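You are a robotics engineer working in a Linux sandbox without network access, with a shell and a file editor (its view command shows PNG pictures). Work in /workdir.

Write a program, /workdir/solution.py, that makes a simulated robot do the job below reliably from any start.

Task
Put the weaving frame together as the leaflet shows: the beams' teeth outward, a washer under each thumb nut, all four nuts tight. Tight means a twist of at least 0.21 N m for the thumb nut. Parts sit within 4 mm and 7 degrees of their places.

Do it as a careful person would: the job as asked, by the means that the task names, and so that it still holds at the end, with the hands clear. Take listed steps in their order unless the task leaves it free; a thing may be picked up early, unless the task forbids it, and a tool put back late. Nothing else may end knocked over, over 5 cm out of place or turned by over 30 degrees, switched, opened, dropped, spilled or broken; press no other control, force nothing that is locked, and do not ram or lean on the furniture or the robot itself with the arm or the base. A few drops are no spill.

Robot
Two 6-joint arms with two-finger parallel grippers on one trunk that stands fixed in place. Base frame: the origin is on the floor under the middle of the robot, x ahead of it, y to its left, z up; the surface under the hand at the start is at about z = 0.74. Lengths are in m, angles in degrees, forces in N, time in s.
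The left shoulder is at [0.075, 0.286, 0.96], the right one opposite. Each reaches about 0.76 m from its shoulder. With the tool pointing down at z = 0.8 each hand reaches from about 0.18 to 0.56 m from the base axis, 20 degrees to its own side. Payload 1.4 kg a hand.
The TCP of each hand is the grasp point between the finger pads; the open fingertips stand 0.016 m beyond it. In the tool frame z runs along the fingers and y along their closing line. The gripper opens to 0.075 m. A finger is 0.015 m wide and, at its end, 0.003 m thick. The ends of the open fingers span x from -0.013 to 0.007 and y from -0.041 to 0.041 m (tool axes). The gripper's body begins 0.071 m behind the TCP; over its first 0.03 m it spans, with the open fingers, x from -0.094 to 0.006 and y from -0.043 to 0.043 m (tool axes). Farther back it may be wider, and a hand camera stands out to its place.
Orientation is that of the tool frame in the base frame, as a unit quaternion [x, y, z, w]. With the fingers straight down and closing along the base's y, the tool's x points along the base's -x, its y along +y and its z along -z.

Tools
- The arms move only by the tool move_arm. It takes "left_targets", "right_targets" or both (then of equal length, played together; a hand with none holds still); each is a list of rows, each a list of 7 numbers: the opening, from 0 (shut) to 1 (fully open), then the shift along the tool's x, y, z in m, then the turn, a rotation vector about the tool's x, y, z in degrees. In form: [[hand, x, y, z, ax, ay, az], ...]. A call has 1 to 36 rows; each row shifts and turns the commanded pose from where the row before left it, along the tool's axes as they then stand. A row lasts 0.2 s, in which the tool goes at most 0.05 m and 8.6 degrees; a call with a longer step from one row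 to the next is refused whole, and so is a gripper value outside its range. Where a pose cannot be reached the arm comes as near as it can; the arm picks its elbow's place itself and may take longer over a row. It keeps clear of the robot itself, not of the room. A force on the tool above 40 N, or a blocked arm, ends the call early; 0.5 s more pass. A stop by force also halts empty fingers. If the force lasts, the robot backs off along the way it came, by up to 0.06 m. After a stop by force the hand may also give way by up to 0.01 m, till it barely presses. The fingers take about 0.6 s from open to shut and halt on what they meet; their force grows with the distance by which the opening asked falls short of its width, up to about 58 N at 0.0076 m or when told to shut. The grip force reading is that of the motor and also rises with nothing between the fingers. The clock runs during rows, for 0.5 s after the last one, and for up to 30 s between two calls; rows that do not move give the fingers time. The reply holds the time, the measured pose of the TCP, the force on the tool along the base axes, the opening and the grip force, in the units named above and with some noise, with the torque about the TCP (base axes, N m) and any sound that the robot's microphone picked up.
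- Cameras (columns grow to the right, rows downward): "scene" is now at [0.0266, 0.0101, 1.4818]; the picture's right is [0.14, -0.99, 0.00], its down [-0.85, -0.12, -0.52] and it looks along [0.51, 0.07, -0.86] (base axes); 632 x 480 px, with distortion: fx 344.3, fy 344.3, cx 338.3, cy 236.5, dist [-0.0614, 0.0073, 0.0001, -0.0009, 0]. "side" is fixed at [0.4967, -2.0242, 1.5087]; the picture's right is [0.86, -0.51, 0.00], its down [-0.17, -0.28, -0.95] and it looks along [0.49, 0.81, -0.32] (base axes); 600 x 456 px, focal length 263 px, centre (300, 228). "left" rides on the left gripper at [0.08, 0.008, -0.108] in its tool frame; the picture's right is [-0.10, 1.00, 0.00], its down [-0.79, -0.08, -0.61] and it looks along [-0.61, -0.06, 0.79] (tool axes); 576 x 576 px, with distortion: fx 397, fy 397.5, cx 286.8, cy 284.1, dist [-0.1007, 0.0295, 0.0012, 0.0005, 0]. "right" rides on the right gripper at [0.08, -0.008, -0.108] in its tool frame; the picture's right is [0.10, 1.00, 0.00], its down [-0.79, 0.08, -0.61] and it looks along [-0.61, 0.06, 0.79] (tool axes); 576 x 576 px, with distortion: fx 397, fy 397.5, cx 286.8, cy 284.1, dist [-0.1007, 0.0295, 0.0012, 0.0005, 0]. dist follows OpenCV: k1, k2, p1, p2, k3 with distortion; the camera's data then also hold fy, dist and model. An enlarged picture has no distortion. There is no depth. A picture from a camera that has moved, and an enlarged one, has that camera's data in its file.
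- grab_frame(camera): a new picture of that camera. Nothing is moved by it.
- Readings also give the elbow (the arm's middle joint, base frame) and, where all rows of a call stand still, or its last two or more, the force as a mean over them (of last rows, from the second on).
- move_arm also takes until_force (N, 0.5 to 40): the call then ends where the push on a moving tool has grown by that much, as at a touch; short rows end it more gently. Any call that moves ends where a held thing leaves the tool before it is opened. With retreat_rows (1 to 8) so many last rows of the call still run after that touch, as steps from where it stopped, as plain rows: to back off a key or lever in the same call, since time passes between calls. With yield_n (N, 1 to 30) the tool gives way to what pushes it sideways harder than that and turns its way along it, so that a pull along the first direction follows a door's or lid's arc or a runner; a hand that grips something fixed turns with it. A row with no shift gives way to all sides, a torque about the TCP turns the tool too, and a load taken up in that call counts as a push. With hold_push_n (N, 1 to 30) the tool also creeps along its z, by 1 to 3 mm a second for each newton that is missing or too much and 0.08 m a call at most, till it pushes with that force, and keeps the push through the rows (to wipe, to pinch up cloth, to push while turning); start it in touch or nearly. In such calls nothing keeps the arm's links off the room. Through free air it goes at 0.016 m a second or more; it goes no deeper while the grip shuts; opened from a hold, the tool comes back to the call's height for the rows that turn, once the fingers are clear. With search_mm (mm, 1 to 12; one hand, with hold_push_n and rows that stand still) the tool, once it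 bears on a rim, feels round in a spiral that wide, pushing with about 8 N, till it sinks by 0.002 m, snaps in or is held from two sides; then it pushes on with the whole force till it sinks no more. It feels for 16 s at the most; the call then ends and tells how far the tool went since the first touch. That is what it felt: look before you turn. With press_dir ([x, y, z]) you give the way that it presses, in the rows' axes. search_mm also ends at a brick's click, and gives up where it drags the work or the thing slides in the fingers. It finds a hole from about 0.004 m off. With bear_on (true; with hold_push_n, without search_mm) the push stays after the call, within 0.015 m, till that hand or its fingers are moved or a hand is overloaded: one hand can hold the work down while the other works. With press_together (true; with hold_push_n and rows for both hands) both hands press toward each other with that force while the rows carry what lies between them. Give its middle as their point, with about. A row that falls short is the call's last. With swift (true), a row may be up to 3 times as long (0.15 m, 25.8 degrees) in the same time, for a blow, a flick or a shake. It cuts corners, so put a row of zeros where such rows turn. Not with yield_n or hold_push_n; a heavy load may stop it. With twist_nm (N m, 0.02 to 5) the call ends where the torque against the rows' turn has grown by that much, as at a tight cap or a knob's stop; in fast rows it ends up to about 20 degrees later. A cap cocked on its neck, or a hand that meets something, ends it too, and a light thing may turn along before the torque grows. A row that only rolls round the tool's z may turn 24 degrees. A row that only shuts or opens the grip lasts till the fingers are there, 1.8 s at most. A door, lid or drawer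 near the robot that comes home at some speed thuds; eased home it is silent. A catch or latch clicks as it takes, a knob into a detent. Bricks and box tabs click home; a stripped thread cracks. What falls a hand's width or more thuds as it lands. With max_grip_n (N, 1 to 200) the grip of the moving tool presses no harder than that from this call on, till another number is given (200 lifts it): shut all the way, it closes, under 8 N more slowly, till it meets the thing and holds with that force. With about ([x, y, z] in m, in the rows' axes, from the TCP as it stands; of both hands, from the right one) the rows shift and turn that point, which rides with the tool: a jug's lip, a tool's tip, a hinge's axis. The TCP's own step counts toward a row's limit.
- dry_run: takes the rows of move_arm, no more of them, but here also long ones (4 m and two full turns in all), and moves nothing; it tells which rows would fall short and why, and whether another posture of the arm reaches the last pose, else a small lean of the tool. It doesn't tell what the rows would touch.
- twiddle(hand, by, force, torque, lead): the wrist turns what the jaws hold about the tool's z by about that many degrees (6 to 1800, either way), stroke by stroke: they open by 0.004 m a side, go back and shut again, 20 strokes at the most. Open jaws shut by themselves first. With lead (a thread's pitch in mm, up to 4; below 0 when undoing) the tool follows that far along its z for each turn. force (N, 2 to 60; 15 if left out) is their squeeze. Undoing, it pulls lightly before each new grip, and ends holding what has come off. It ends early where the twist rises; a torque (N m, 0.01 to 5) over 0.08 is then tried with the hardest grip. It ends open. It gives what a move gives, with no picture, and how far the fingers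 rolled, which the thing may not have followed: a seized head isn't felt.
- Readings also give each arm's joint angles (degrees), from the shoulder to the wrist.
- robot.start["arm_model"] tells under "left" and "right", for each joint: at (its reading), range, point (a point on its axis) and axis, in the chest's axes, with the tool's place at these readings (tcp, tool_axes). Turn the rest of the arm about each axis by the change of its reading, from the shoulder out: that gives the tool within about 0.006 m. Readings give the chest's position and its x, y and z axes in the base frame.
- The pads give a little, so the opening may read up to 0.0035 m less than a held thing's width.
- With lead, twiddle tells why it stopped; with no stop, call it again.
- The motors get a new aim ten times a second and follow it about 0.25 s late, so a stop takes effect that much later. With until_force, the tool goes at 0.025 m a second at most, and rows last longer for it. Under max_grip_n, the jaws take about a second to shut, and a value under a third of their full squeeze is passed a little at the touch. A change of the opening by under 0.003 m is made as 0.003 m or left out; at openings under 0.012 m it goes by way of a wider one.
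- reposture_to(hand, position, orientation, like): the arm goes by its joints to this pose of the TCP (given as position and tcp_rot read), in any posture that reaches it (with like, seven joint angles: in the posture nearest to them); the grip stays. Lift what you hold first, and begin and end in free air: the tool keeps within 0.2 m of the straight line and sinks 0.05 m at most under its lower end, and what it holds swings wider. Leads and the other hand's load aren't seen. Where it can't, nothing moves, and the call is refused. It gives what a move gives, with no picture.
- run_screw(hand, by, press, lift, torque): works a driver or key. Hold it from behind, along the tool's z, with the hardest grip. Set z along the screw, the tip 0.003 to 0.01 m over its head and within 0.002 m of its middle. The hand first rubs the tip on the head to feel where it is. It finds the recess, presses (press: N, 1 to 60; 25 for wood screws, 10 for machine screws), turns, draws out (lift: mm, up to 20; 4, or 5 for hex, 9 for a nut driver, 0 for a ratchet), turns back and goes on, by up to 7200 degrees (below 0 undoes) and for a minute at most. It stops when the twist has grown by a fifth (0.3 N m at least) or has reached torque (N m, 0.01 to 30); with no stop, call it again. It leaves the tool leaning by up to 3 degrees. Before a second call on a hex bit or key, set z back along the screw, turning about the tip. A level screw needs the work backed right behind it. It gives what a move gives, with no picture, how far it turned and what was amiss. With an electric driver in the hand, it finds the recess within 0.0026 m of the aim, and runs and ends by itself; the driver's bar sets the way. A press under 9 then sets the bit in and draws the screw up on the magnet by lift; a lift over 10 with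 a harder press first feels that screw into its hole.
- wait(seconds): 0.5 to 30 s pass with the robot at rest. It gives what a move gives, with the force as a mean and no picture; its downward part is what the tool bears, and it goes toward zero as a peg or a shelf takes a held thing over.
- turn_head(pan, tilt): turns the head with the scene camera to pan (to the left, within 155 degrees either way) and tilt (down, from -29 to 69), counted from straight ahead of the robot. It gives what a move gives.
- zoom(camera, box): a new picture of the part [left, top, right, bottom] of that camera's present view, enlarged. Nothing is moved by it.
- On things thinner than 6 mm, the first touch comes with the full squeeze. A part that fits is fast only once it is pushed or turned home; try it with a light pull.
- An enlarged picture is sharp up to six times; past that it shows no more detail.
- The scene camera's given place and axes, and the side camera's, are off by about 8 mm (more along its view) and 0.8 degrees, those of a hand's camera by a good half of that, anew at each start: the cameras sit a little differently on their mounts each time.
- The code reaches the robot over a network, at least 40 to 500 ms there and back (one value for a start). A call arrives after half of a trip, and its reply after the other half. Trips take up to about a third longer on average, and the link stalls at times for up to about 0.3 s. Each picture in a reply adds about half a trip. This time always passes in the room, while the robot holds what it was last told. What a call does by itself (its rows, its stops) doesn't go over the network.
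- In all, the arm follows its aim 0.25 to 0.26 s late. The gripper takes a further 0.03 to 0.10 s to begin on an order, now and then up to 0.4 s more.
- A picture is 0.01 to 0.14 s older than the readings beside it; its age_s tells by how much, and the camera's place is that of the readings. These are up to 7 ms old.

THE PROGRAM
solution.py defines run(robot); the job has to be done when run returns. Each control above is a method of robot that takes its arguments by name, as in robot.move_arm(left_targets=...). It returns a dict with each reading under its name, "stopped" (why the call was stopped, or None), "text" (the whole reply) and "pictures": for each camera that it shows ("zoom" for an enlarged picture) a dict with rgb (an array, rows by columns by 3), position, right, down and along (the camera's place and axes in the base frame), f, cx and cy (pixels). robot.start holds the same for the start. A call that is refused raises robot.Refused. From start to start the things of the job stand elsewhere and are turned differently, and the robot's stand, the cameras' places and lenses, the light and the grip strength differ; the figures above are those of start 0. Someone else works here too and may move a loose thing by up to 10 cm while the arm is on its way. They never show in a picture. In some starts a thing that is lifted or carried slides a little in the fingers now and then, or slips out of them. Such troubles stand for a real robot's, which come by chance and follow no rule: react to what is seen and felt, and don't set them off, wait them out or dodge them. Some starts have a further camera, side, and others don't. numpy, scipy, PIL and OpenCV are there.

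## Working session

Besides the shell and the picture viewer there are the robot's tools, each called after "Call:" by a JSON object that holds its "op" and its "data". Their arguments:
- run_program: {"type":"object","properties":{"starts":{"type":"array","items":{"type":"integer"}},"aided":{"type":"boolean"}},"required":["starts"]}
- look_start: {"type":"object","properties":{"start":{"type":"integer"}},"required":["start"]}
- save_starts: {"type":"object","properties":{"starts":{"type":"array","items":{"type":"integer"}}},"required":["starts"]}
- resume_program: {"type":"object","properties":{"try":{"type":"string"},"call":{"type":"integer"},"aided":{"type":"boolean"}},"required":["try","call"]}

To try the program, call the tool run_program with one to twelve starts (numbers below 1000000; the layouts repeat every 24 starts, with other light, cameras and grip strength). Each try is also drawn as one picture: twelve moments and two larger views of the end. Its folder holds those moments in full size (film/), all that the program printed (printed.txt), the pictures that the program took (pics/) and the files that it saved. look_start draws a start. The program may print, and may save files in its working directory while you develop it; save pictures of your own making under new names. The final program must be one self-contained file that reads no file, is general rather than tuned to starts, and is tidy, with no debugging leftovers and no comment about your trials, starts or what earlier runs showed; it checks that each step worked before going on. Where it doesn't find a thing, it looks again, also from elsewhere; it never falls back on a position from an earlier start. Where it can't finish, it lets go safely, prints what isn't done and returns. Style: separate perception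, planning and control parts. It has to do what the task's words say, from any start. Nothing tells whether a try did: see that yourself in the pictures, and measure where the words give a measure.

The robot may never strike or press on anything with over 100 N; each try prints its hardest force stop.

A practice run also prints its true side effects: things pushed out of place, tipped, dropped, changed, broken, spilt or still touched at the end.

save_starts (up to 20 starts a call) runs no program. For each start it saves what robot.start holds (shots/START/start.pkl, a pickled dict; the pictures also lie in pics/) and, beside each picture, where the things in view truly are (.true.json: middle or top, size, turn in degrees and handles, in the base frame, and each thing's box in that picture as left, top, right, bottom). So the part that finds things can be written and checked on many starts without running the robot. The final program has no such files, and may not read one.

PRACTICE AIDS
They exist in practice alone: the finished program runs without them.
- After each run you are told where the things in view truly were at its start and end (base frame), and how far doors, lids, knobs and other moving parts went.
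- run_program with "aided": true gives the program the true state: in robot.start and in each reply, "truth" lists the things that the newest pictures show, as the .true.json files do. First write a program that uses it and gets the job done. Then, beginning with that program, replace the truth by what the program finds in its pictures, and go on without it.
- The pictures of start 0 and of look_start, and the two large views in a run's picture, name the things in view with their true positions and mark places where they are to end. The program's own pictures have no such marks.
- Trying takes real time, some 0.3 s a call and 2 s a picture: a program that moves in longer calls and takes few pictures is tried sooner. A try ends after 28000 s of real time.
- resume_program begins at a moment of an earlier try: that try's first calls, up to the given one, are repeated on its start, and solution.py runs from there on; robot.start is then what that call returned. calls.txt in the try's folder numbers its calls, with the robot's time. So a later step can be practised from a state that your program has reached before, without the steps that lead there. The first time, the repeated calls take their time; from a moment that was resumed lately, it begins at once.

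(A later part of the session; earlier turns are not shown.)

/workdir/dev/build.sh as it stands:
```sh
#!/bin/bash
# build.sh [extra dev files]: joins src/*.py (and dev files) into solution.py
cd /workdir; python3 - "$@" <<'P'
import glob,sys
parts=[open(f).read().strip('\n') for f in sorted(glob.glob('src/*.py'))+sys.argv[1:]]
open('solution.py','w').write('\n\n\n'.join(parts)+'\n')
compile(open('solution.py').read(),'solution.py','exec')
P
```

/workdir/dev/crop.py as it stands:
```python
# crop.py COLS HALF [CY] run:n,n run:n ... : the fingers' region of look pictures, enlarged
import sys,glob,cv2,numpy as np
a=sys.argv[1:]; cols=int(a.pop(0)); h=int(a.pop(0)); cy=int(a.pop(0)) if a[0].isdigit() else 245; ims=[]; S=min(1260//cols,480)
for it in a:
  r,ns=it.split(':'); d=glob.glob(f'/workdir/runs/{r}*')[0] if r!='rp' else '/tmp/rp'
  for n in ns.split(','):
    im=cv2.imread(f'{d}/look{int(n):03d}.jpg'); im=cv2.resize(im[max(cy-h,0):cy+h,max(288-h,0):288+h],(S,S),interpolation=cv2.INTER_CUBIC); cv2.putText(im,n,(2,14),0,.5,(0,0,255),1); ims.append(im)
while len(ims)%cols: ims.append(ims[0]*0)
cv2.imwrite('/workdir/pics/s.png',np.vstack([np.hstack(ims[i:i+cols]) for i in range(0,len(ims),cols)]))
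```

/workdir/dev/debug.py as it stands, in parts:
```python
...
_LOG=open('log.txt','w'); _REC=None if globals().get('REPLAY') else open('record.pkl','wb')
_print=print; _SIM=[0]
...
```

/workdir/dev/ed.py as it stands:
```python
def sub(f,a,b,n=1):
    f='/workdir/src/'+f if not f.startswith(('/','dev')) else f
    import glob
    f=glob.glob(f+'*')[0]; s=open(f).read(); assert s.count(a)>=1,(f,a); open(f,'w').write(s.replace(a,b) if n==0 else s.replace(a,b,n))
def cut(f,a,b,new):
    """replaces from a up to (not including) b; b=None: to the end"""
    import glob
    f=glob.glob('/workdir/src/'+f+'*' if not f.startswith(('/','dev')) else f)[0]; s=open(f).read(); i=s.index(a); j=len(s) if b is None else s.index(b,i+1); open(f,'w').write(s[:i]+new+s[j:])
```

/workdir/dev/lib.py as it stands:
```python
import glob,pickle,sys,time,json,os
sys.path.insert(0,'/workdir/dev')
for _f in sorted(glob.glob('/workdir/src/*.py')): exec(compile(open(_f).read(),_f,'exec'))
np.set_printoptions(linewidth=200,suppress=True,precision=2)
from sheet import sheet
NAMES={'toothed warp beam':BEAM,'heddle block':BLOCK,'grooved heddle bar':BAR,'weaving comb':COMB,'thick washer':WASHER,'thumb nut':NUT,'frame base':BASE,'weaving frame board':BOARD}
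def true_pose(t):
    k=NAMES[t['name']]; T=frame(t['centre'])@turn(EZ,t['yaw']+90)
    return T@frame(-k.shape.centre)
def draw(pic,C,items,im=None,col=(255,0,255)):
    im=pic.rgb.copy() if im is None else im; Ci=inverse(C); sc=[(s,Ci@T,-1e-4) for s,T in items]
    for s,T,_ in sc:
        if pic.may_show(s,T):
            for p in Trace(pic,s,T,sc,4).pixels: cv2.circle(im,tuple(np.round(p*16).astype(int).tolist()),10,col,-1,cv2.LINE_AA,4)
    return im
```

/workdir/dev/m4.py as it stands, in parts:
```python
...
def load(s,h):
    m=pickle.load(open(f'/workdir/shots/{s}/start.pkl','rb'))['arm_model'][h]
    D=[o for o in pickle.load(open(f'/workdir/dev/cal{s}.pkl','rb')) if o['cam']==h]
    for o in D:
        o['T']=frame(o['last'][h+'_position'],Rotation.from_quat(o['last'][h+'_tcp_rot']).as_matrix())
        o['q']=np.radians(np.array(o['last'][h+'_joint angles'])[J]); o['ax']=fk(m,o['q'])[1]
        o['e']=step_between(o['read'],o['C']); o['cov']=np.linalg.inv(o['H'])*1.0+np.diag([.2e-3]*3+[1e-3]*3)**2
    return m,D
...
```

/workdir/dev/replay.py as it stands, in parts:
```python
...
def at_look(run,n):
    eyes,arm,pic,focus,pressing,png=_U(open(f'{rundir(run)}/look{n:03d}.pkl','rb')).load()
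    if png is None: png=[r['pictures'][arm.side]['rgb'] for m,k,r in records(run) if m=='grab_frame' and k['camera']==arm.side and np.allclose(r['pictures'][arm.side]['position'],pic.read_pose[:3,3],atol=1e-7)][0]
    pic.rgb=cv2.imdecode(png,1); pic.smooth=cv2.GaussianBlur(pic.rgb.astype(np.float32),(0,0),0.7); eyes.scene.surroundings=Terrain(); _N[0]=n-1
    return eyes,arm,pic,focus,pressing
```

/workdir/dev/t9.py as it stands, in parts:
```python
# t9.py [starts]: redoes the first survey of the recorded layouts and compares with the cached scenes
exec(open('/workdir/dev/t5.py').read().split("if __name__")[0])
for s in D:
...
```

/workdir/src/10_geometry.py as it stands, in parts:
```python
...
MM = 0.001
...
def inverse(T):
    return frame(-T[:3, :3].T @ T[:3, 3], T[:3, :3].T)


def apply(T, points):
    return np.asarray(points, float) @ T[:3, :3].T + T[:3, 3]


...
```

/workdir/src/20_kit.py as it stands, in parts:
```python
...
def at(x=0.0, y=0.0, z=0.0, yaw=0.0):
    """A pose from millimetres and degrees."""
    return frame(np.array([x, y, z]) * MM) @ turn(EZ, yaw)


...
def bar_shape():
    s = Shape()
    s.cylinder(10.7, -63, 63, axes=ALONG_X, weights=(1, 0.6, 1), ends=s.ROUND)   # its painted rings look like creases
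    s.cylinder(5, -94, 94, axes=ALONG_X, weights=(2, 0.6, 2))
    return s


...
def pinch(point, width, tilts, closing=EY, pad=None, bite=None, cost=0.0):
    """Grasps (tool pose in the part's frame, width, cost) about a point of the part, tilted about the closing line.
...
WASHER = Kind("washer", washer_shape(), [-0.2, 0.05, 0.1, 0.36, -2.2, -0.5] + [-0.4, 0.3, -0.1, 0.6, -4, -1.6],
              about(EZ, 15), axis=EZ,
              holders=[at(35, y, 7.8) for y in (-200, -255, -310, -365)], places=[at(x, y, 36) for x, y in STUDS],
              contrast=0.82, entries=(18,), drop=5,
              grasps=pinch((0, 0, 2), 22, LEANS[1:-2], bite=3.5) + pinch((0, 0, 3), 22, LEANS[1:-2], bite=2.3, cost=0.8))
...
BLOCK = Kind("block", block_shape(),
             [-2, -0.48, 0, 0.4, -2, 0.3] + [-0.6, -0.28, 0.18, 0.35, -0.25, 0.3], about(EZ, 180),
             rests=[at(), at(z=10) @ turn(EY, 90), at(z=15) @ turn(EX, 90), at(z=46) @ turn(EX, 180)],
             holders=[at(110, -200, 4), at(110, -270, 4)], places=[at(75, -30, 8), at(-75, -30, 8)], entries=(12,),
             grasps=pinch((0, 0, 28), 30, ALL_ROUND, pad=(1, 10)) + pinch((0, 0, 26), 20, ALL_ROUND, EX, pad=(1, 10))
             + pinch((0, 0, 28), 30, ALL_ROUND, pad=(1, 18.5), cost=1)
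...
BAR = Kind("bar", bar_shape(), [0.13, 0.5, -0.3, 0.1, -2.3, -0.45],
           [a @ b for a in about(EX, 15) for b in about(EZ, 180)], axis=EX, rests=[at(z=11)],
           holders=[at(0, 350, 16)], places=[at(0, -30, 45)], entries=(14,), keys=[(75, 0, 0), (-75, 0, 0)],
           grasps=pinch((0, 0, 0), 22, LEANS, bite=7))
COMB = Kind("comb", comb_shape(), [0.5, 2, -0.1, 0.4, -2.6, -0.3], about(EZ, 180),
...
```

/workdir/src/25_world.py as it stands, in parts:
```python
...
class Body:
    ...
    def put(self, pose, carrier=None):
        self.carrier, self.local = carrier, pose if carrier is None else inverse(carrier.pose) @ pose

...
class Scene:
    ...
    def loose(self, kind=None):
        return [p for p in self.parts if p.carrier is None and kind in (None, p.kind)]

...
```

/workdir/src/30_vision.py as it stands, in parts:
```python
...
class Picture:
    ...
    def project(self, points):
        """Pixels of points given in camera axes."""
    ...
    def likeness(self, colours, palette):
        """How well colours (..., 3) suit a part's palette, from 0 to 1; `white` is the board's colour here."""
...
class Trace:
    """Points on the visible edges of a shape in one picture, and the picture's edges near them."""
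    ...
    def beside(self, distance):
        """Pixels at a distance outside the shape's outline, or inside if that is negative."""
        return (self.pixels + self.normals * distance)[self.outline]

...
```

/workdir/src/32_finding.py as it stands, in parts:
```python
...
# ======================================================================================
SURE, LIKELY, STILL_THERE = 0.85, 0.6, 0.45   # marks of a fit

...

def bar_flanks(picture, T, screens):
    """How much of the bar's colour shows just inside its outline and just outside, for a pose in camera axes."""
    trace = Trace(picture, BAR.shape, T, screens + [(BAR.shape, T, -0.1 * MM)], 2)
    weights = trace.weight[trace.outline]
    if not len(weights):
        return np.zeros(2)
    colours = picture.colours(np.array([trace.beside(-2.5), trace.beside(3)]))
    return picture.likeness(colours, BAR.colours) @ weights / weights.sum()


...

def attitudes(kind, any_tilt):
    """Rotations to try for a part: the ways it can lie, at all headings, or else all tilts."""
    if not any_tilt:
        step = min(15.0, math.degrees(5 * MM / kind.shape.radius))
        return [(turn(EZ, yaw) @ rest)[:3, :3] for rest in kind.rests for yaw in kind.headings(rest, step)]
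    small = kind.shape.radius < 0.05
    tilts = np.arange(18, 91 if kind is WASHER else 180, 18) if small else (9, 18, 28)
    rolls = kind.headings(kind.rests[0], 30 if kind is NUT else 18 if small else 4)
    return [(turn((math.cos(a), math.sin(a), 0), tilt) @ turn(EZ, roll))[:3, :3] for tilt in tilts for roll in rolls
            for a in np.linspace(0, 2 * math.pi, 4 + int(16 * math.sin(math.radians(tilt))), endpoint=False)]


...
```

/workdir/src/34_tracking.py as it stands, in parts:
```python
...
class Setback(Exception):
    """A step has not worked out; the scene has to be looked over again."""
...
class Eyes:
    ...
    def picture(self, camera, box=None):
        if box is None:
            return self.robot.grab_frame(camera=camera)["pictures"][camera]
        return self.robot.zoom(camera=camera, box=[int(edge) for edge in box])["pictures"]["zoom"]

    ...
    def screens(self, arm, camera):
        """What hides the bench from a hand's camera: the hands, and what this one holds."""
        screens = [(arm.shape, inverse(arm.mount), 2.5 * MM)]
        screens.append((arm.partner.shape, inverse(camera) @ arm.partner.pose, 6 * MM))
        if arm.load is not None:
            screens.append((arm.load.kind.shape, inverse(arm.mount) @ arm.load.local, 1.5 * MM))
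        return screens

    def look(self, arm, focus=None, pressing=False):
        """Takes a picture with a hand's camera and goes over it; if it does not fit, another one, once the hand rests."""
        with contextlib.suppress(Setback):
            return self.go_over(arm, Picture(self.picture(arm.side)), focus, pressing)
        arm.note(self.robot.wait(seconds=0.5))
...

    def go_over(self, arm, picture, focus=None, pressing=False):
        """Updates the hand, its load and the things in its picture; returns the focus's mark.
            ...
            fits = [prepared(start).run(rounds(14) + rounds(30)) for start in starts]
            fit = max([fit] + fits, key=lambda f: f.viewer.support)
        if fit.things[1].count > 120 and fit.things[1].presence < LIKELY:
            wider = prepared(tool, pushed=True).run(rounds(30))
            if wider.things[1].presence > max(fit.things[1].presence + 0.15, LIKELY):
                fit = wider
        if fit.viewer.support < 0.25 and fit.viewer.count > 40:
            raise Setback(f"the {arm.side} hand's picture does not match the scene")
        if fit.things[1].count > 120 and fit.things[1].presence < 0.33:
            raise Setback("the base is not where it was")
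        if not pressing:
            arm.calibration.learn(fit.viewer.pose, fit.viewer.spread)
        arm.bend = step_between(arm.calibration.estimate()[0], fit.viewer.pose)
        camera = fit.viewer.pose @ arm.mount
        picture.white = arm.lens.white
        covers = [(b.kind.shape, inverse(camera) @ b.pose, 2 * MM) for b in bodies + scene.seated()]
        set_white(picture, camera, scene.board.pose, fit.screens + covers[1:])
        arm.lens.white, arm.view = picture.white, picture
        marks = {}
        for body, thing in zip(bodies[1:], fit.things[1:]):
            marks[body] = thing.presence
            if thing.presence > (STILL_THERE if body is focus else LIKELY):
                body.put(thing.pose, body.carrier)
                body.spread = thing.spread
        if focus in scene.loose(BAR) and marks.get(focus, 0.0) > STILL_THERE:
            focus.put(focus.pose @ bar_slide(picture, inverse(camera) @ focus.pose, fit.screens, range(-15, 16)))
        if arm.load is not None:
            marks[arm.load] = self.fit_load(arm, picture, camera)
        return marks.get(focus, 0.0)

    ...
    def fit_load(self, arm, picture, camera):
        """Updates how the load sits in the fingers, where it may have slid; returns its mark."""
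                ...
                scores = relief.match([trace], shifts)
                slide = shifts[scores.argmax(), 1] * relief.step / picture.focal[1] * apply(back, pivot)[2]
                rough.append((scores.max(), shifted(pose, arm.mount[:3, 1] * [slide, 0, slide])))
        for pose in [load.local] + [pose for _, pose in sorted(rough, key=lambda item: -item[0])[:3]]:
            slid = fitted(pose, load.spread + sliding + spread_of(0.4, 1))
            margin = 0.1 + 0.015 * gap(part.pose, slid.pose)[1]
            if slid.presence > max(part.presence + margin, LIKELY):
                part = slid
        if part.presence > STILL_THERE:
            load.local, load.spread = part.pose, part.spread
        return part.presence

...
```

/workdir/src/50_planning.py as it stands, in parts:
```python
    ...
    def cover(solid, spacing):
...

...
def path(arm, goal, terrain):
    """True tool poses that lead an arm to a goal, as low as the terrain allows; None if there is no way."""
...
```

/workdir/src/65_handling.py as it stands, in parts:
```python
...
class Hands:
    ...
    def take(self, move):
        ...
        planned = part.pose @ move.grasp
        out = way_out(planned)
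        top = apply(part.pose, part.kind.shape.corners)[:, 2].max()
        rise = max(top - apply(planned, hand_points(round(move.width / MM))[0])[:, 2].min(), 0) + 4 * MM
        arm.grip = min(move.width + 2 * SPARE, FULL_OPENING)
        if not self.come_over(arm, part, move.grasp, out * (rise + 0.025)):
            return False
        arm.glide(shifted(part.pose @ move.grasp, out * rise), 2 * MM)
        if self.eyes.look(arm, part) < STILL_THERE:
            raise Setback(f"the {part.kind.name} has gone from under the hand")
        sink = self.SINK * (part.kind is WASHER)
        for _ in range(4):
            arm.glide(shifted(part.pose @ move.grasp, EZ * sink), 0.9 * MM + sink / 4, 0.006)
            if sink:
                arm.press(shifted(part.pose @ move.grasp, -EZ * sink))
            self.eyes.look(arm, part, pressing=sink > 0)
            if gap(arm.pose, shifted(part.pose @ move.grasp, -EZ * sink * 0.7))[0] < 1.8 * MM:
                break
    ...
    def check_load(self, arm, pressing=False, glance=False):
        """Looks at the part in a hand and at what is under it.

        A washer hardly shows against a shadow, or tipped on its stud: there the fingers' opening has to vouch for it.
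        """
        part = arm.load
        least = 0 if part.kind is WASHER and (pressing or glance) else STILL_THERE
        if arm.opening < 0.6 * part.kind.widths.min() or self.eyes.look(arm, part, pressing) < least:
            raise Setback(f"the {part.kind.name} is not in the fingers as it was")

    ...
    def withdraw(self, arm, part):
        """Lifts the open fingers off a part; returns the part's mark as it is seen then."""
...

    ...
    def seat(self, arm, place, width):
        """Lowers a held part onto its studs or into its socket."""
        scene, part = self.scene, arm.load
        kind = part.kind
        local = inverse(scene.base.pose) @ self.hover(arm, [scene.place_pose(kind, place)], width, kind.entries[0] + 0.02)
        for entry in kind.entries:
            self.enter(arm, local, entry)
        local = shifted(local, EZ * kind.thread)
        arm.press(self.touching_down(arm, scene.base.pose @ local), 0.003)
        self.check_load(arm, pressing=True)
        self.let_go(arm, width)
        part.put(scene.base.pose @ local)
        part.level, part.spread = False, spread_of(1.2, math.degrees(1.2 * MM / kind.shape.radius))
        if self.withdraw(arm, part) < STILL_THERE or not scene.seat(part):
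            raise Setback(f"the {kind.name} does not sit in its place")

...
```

```bash
cd /workdir && python3 - <<'P'
import sys; sys.path.insert(0,'/workdir/dev')
from ed import *
cut('32','def bar_flanks','def attitudes','''def bar_flanks(picture, T, screens, ends=False):
    """How much of the bar's colour shows just inside its outline and just outside: all round, or at its ends alone."""
    trace = Trace(picture, BAR.shape, T, screens + [(BAR.shape, T, -0.1 * MM)], 2)
    if not trace.outline.any():
        return np.zeros(2)
    sweep = picture.project(apply(T @ at(1), trace.local)) - trace.pixels
    weights = (np.abs((sweep * trace.normals).sum(1)) if ends else trace.weight)[trace.outline]
    colours = picture.colours(np.array([trace.beside(-2.5), trace.beside(3)]))
    return picture.likeness(colours, BAR.colours) @ weights / (weights.sum() + 10 * ends)


def bar_slide(picture, T, screens, choices, ends=False):
    """The slide along the bar's axis with which its colour clearly fills its outline better: its grooves mislead edges."""
    fillings = {x: bar_flanks(picture, T @ at(x), screens, ends) @ (1, -1) + 0.05 * (x == 0) for x in choices}
    best = max(fillings, key=fillings.get)
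    return at(best if fillings[best] > 0.62 * ends else 0)


''')
sub('34','''        if focus in scene.loose(BAR) and marks.get(focus, 0.0) > STILL_THERE:
            focus.put(focus.pose @ bar_slide(picture, inverse(camera) @ focus.pose, fit.screens, range(-15, 16)))
        if arm.load is not None:
            marks[arm.load] = self.fit_load(arm, picture, camera)
''','''        if arm.load is not None:
            marks[arm.load] = self.fit_load(arm, picture, camera)
        if marks.get(focus, 0.0) > STILL_THERE and focus.kind is BAR:
            screens = fit.screens[:2] + [cover for cover in covers if cover[0] is BLOCK.shape]
            focus.local = focus.local @ bar_slide(picture, inverse(camera) @ focus.pose, screens, range(-15, 16), ends=True)
''')
sub('20','''entries=(14,), keys=[(75, 0, 0), (-75, 0, 0)],
           grasps=pinch((0, 0, 0), 22''','''entries=(14,), keys=[(75, 0, 0), (-75, 0, 0)],
           contrast=0.5, grasps=pinch((0, 0, 0), 22''')
sub('20','   # its painted rings look like creases','   # its grooves look like creases')
P
cat dev/t9.py; sed -n 1,137p src/25_world.py
```

```text
# t9.py [starts]: redoes the first survey of the recorded layouts and compares with the cached scenes
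exec(open('/workdir/dev/t5.py').read().split("if __name__")[0])
for s in D:
    if any(a.isdigit() for a in sys.argv) and str(s) not in sys.argv: continue
    old=scene_of(s)[0]; t=time.time(); sc=setup(s)[0]; out=[]
    for p in old.parts:
        c=[q for q in sc.parts if q.kind is p.kind]
        q=min(c,key=lambda q:np.linalg.norm(q.middle-p.middle)) if c else None
        d,a=gap(p.pose,p.kind.nearest(q.pose,p.pose)) if q else (9,0)
        if d>.0015 or a>4 or p.level!=q.level: out.append(f'{p.kind.name} {np.round(p.middle*1000)} {d*1000:.1f}/{a:.0f} {p.level}>{q and q.level}')
    print(s,len(old.parts),len(sc.parts),'base %.1f'%(gap(old.base.pose,sc.base.pose)[0]*1000),*out,'%.0fs'%(time.time()-t),flush=True)
# ======================================================================================
# What is known of the bench: bodies and the height of everything
# ======================================================================================
BOARD_TOP = 0.749
BENCH_TOP = BOARD_TOP - BOARD_THICKNESS


def spread_of(shift_mm, turn_degrees):
    """The covariance of a pose from standard deviations, one for all axes or one for each."""
    return np.diag(np.r_[np.broadcast_to(shift_mm, 3) * MM, np.radians(np.broadcast_to(turn_degrees, 3))] ** 2)


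def lying_spread(shift_mm, yaw_degrees):
    """The covariance of a pose that is known to lie flat at a known height."""
    return spread_of((shift_mm, shift_mm, 0.05), (0.03, 0.03, yaw_degrees))


class Body:
    """One real thing. It lies loose, or a carrier (an arm, the base) has it at a pose in its own frame."""

    def __init__(self, kind, pose, level=True):
        self.kind, self.carrier, self.local, self.level = kind, None, pose, level
        self.spread = lying_spread(1, 1.5) if level else spread_of(1.5, 4)
        self.place = None   # which of its kind's places it fills
        self.tight = False

    @property
    def pose(self):
        return self.local if self.carrier is None else self.carrier.pose @ self.local

    @property
    def middle(self):
        return apply(self.pose, self.kind.shape.centre)

    def put(self, pose, carrier=None):
        self.carrier, self.local = carrier, pose if carrier is None else inverse(carrier.pose) @ pose

    def set_loose(self):
        self.put(self.pose)
        self.place, self.tight = None, False


class Terrain:
    """A map of the heights over the bench."""
    CELL = 1.5 * MM
    CORNER, SIZE = np.array([-0.05, -0.95]), (800, 1300)

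    def __init__(self, heights=None):
        self.heights = np.full(self.SIZE, BENCH_TOP, np.float32) if heights is None else heights

    @classmethod
    def columns(cls, shape, T):
        """For each solid of a shape: the cells that it covers, and its lowest and highest points there."""
        for solid in shape.solids:
            corners = (apply(T, solid.corners)[:, :2] - cls.CORNER) / cls.CELL
            low, high = np.maximum(corners.min(0), 0), np.minimum(corners.max(0) + 1, cls.SIZE)
            cells = np.mgrid[int(low[0]):max(int(high[0]), 0), int(low[1]):max(int(high[1]), 0)].reshape(2, -1).T
            normals = solid.planes[:, :3] @ T[:3, :3].T
            rise = np.where(np.abs(normals[:, 2]) < 1e-6, 1e-6, normals[:, 2])
            z = (normals @ T[:3, 3] - solid.planes[:, 3] - (cells * cls.CELL + cls.CORNER) @ normals[:, :2].T) / rise
            bottom, top = z[:, rise < 0].max(1), z[:, rise > 0].min(1)
            yield cells[bottom < top], bottom[bottom < top], top[bottom < top]

    @classmethod
    def underside(cls, shape, T):
        return np.concatenate([np.c_[cells * cls.CELL + cls.CORNER, bottom] for cells, bottom, _ in cls.columns(shape, T)])

    def with_bodies(self, bodies):
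        heights = self.heights.copy()
        for body in bodies:
            for cells, _, top in self.columns(body.kind.shape, body.pose):
                heights[tuple(cells.T)] = np.maximum(heights[tuple(cells.T)], top)
        return Terrain(heights)

    def grown(self, margin):
        """The map with everything wider by a margin, or narrower if that is negative."""
        size = 2 * int(round(abs(margin) / self.CELL)) + 1
        kernel = cv2.getStructuringElement(cv2.MORPH_ELLIPSE, (size, size))
        return Terrain((cv2.dilate if margin > 0 else cv2.erode)(self.heights, kernel))

    def height(self, points):
        cells = np.round((points[..., :2] - self.CORNER) / self.CELL).astype(int)
        return self.heights[np.clip(cells[..., 0], 0, self.SIZE[0] - 1), np.clip(cells[..., 1], 0, self.SIZE[1] - 1)]

    def clearance(self, points):
        """How far the lowest of some points (..., n, 3) stays above the map."""
        return (points[..., 2] - self.height(points)).min(-1)


class Scene:
    """The board, the base and the parts as last seen, and what else stands on the bench."""

    def __init__(self):
        self.board = self.base = None
        self.parts = []
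        self.surroundings = Terrain()

    def loose(self, kind=None):
        return [p for p in self.parts if p.carrier is None and kind in (None, p.kind)]

    def seated(self, kind=None):
        return [p for p in self.parts if p.place is not None and kind in (None, p.kind)]

    def vacant(self, kind):
        return [i for i in range(len(kind.places)) if all(p.place != i for p in self.seated(kind))]

    def place_pose(self, kind, place):
        return self.base.pose @ kind.places[place]

    def missing(self, kind):
        return len(kind.places) - sum(part.kind is kind for part in self.parts)

    def seat(self, part):
        """Counts a part as seated if it is seen to sit in a vacant place; returns whether it does."""
        kind = part.kind
        for place in self.vacant(kind):
            sideways, heights, angle = offset_from(kind, part.pose, self.place_pose(kind, place))
            upright = angle < max(5, math.degrees(2.5 * MM / kind.shape.radius))
            if upright and sideways < 3.5 * MM and -6 * MM < heights.min() and heights.max() < kind.thread + 2.5 * MM:
                seen = inverse(self.base.pose) @ kind.nearest(part.pose, self.place_pose(kind, place))
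                height = kind.places[place][2, 3] + np.clip(heights.max(), 0, kind.thread)
                flats = inverse(self.base.pose) @ part.pose if kind is NUT else seen
                part.carrier, part.local = self.base, at(*seen[:2, 3] / MM, height / MM, heading(flats[:3, 0]))
                part.place, part.level = place, False
                return True
        return False

    def terrain(self, without=()):
        bodies = [self.board, self.base] + self.loose() + self.seated()
        return self.surroundings.with_bodies([b for b in bodies if b is not None and b not in without])


def offset_from(kind, pose, goal):
    """How far a part is from a goal: its key points' largest distance sideways, their heights, its angle."""
    goal = kind.nearest(goal, pose)
    apart = apply(pose, kind.keys) - apply(goal, kind.keys)
    return np.linalg.norm(apart[:, :2], axis=1).max(), apart[:, 2], gap(pose, goal)[1]
```

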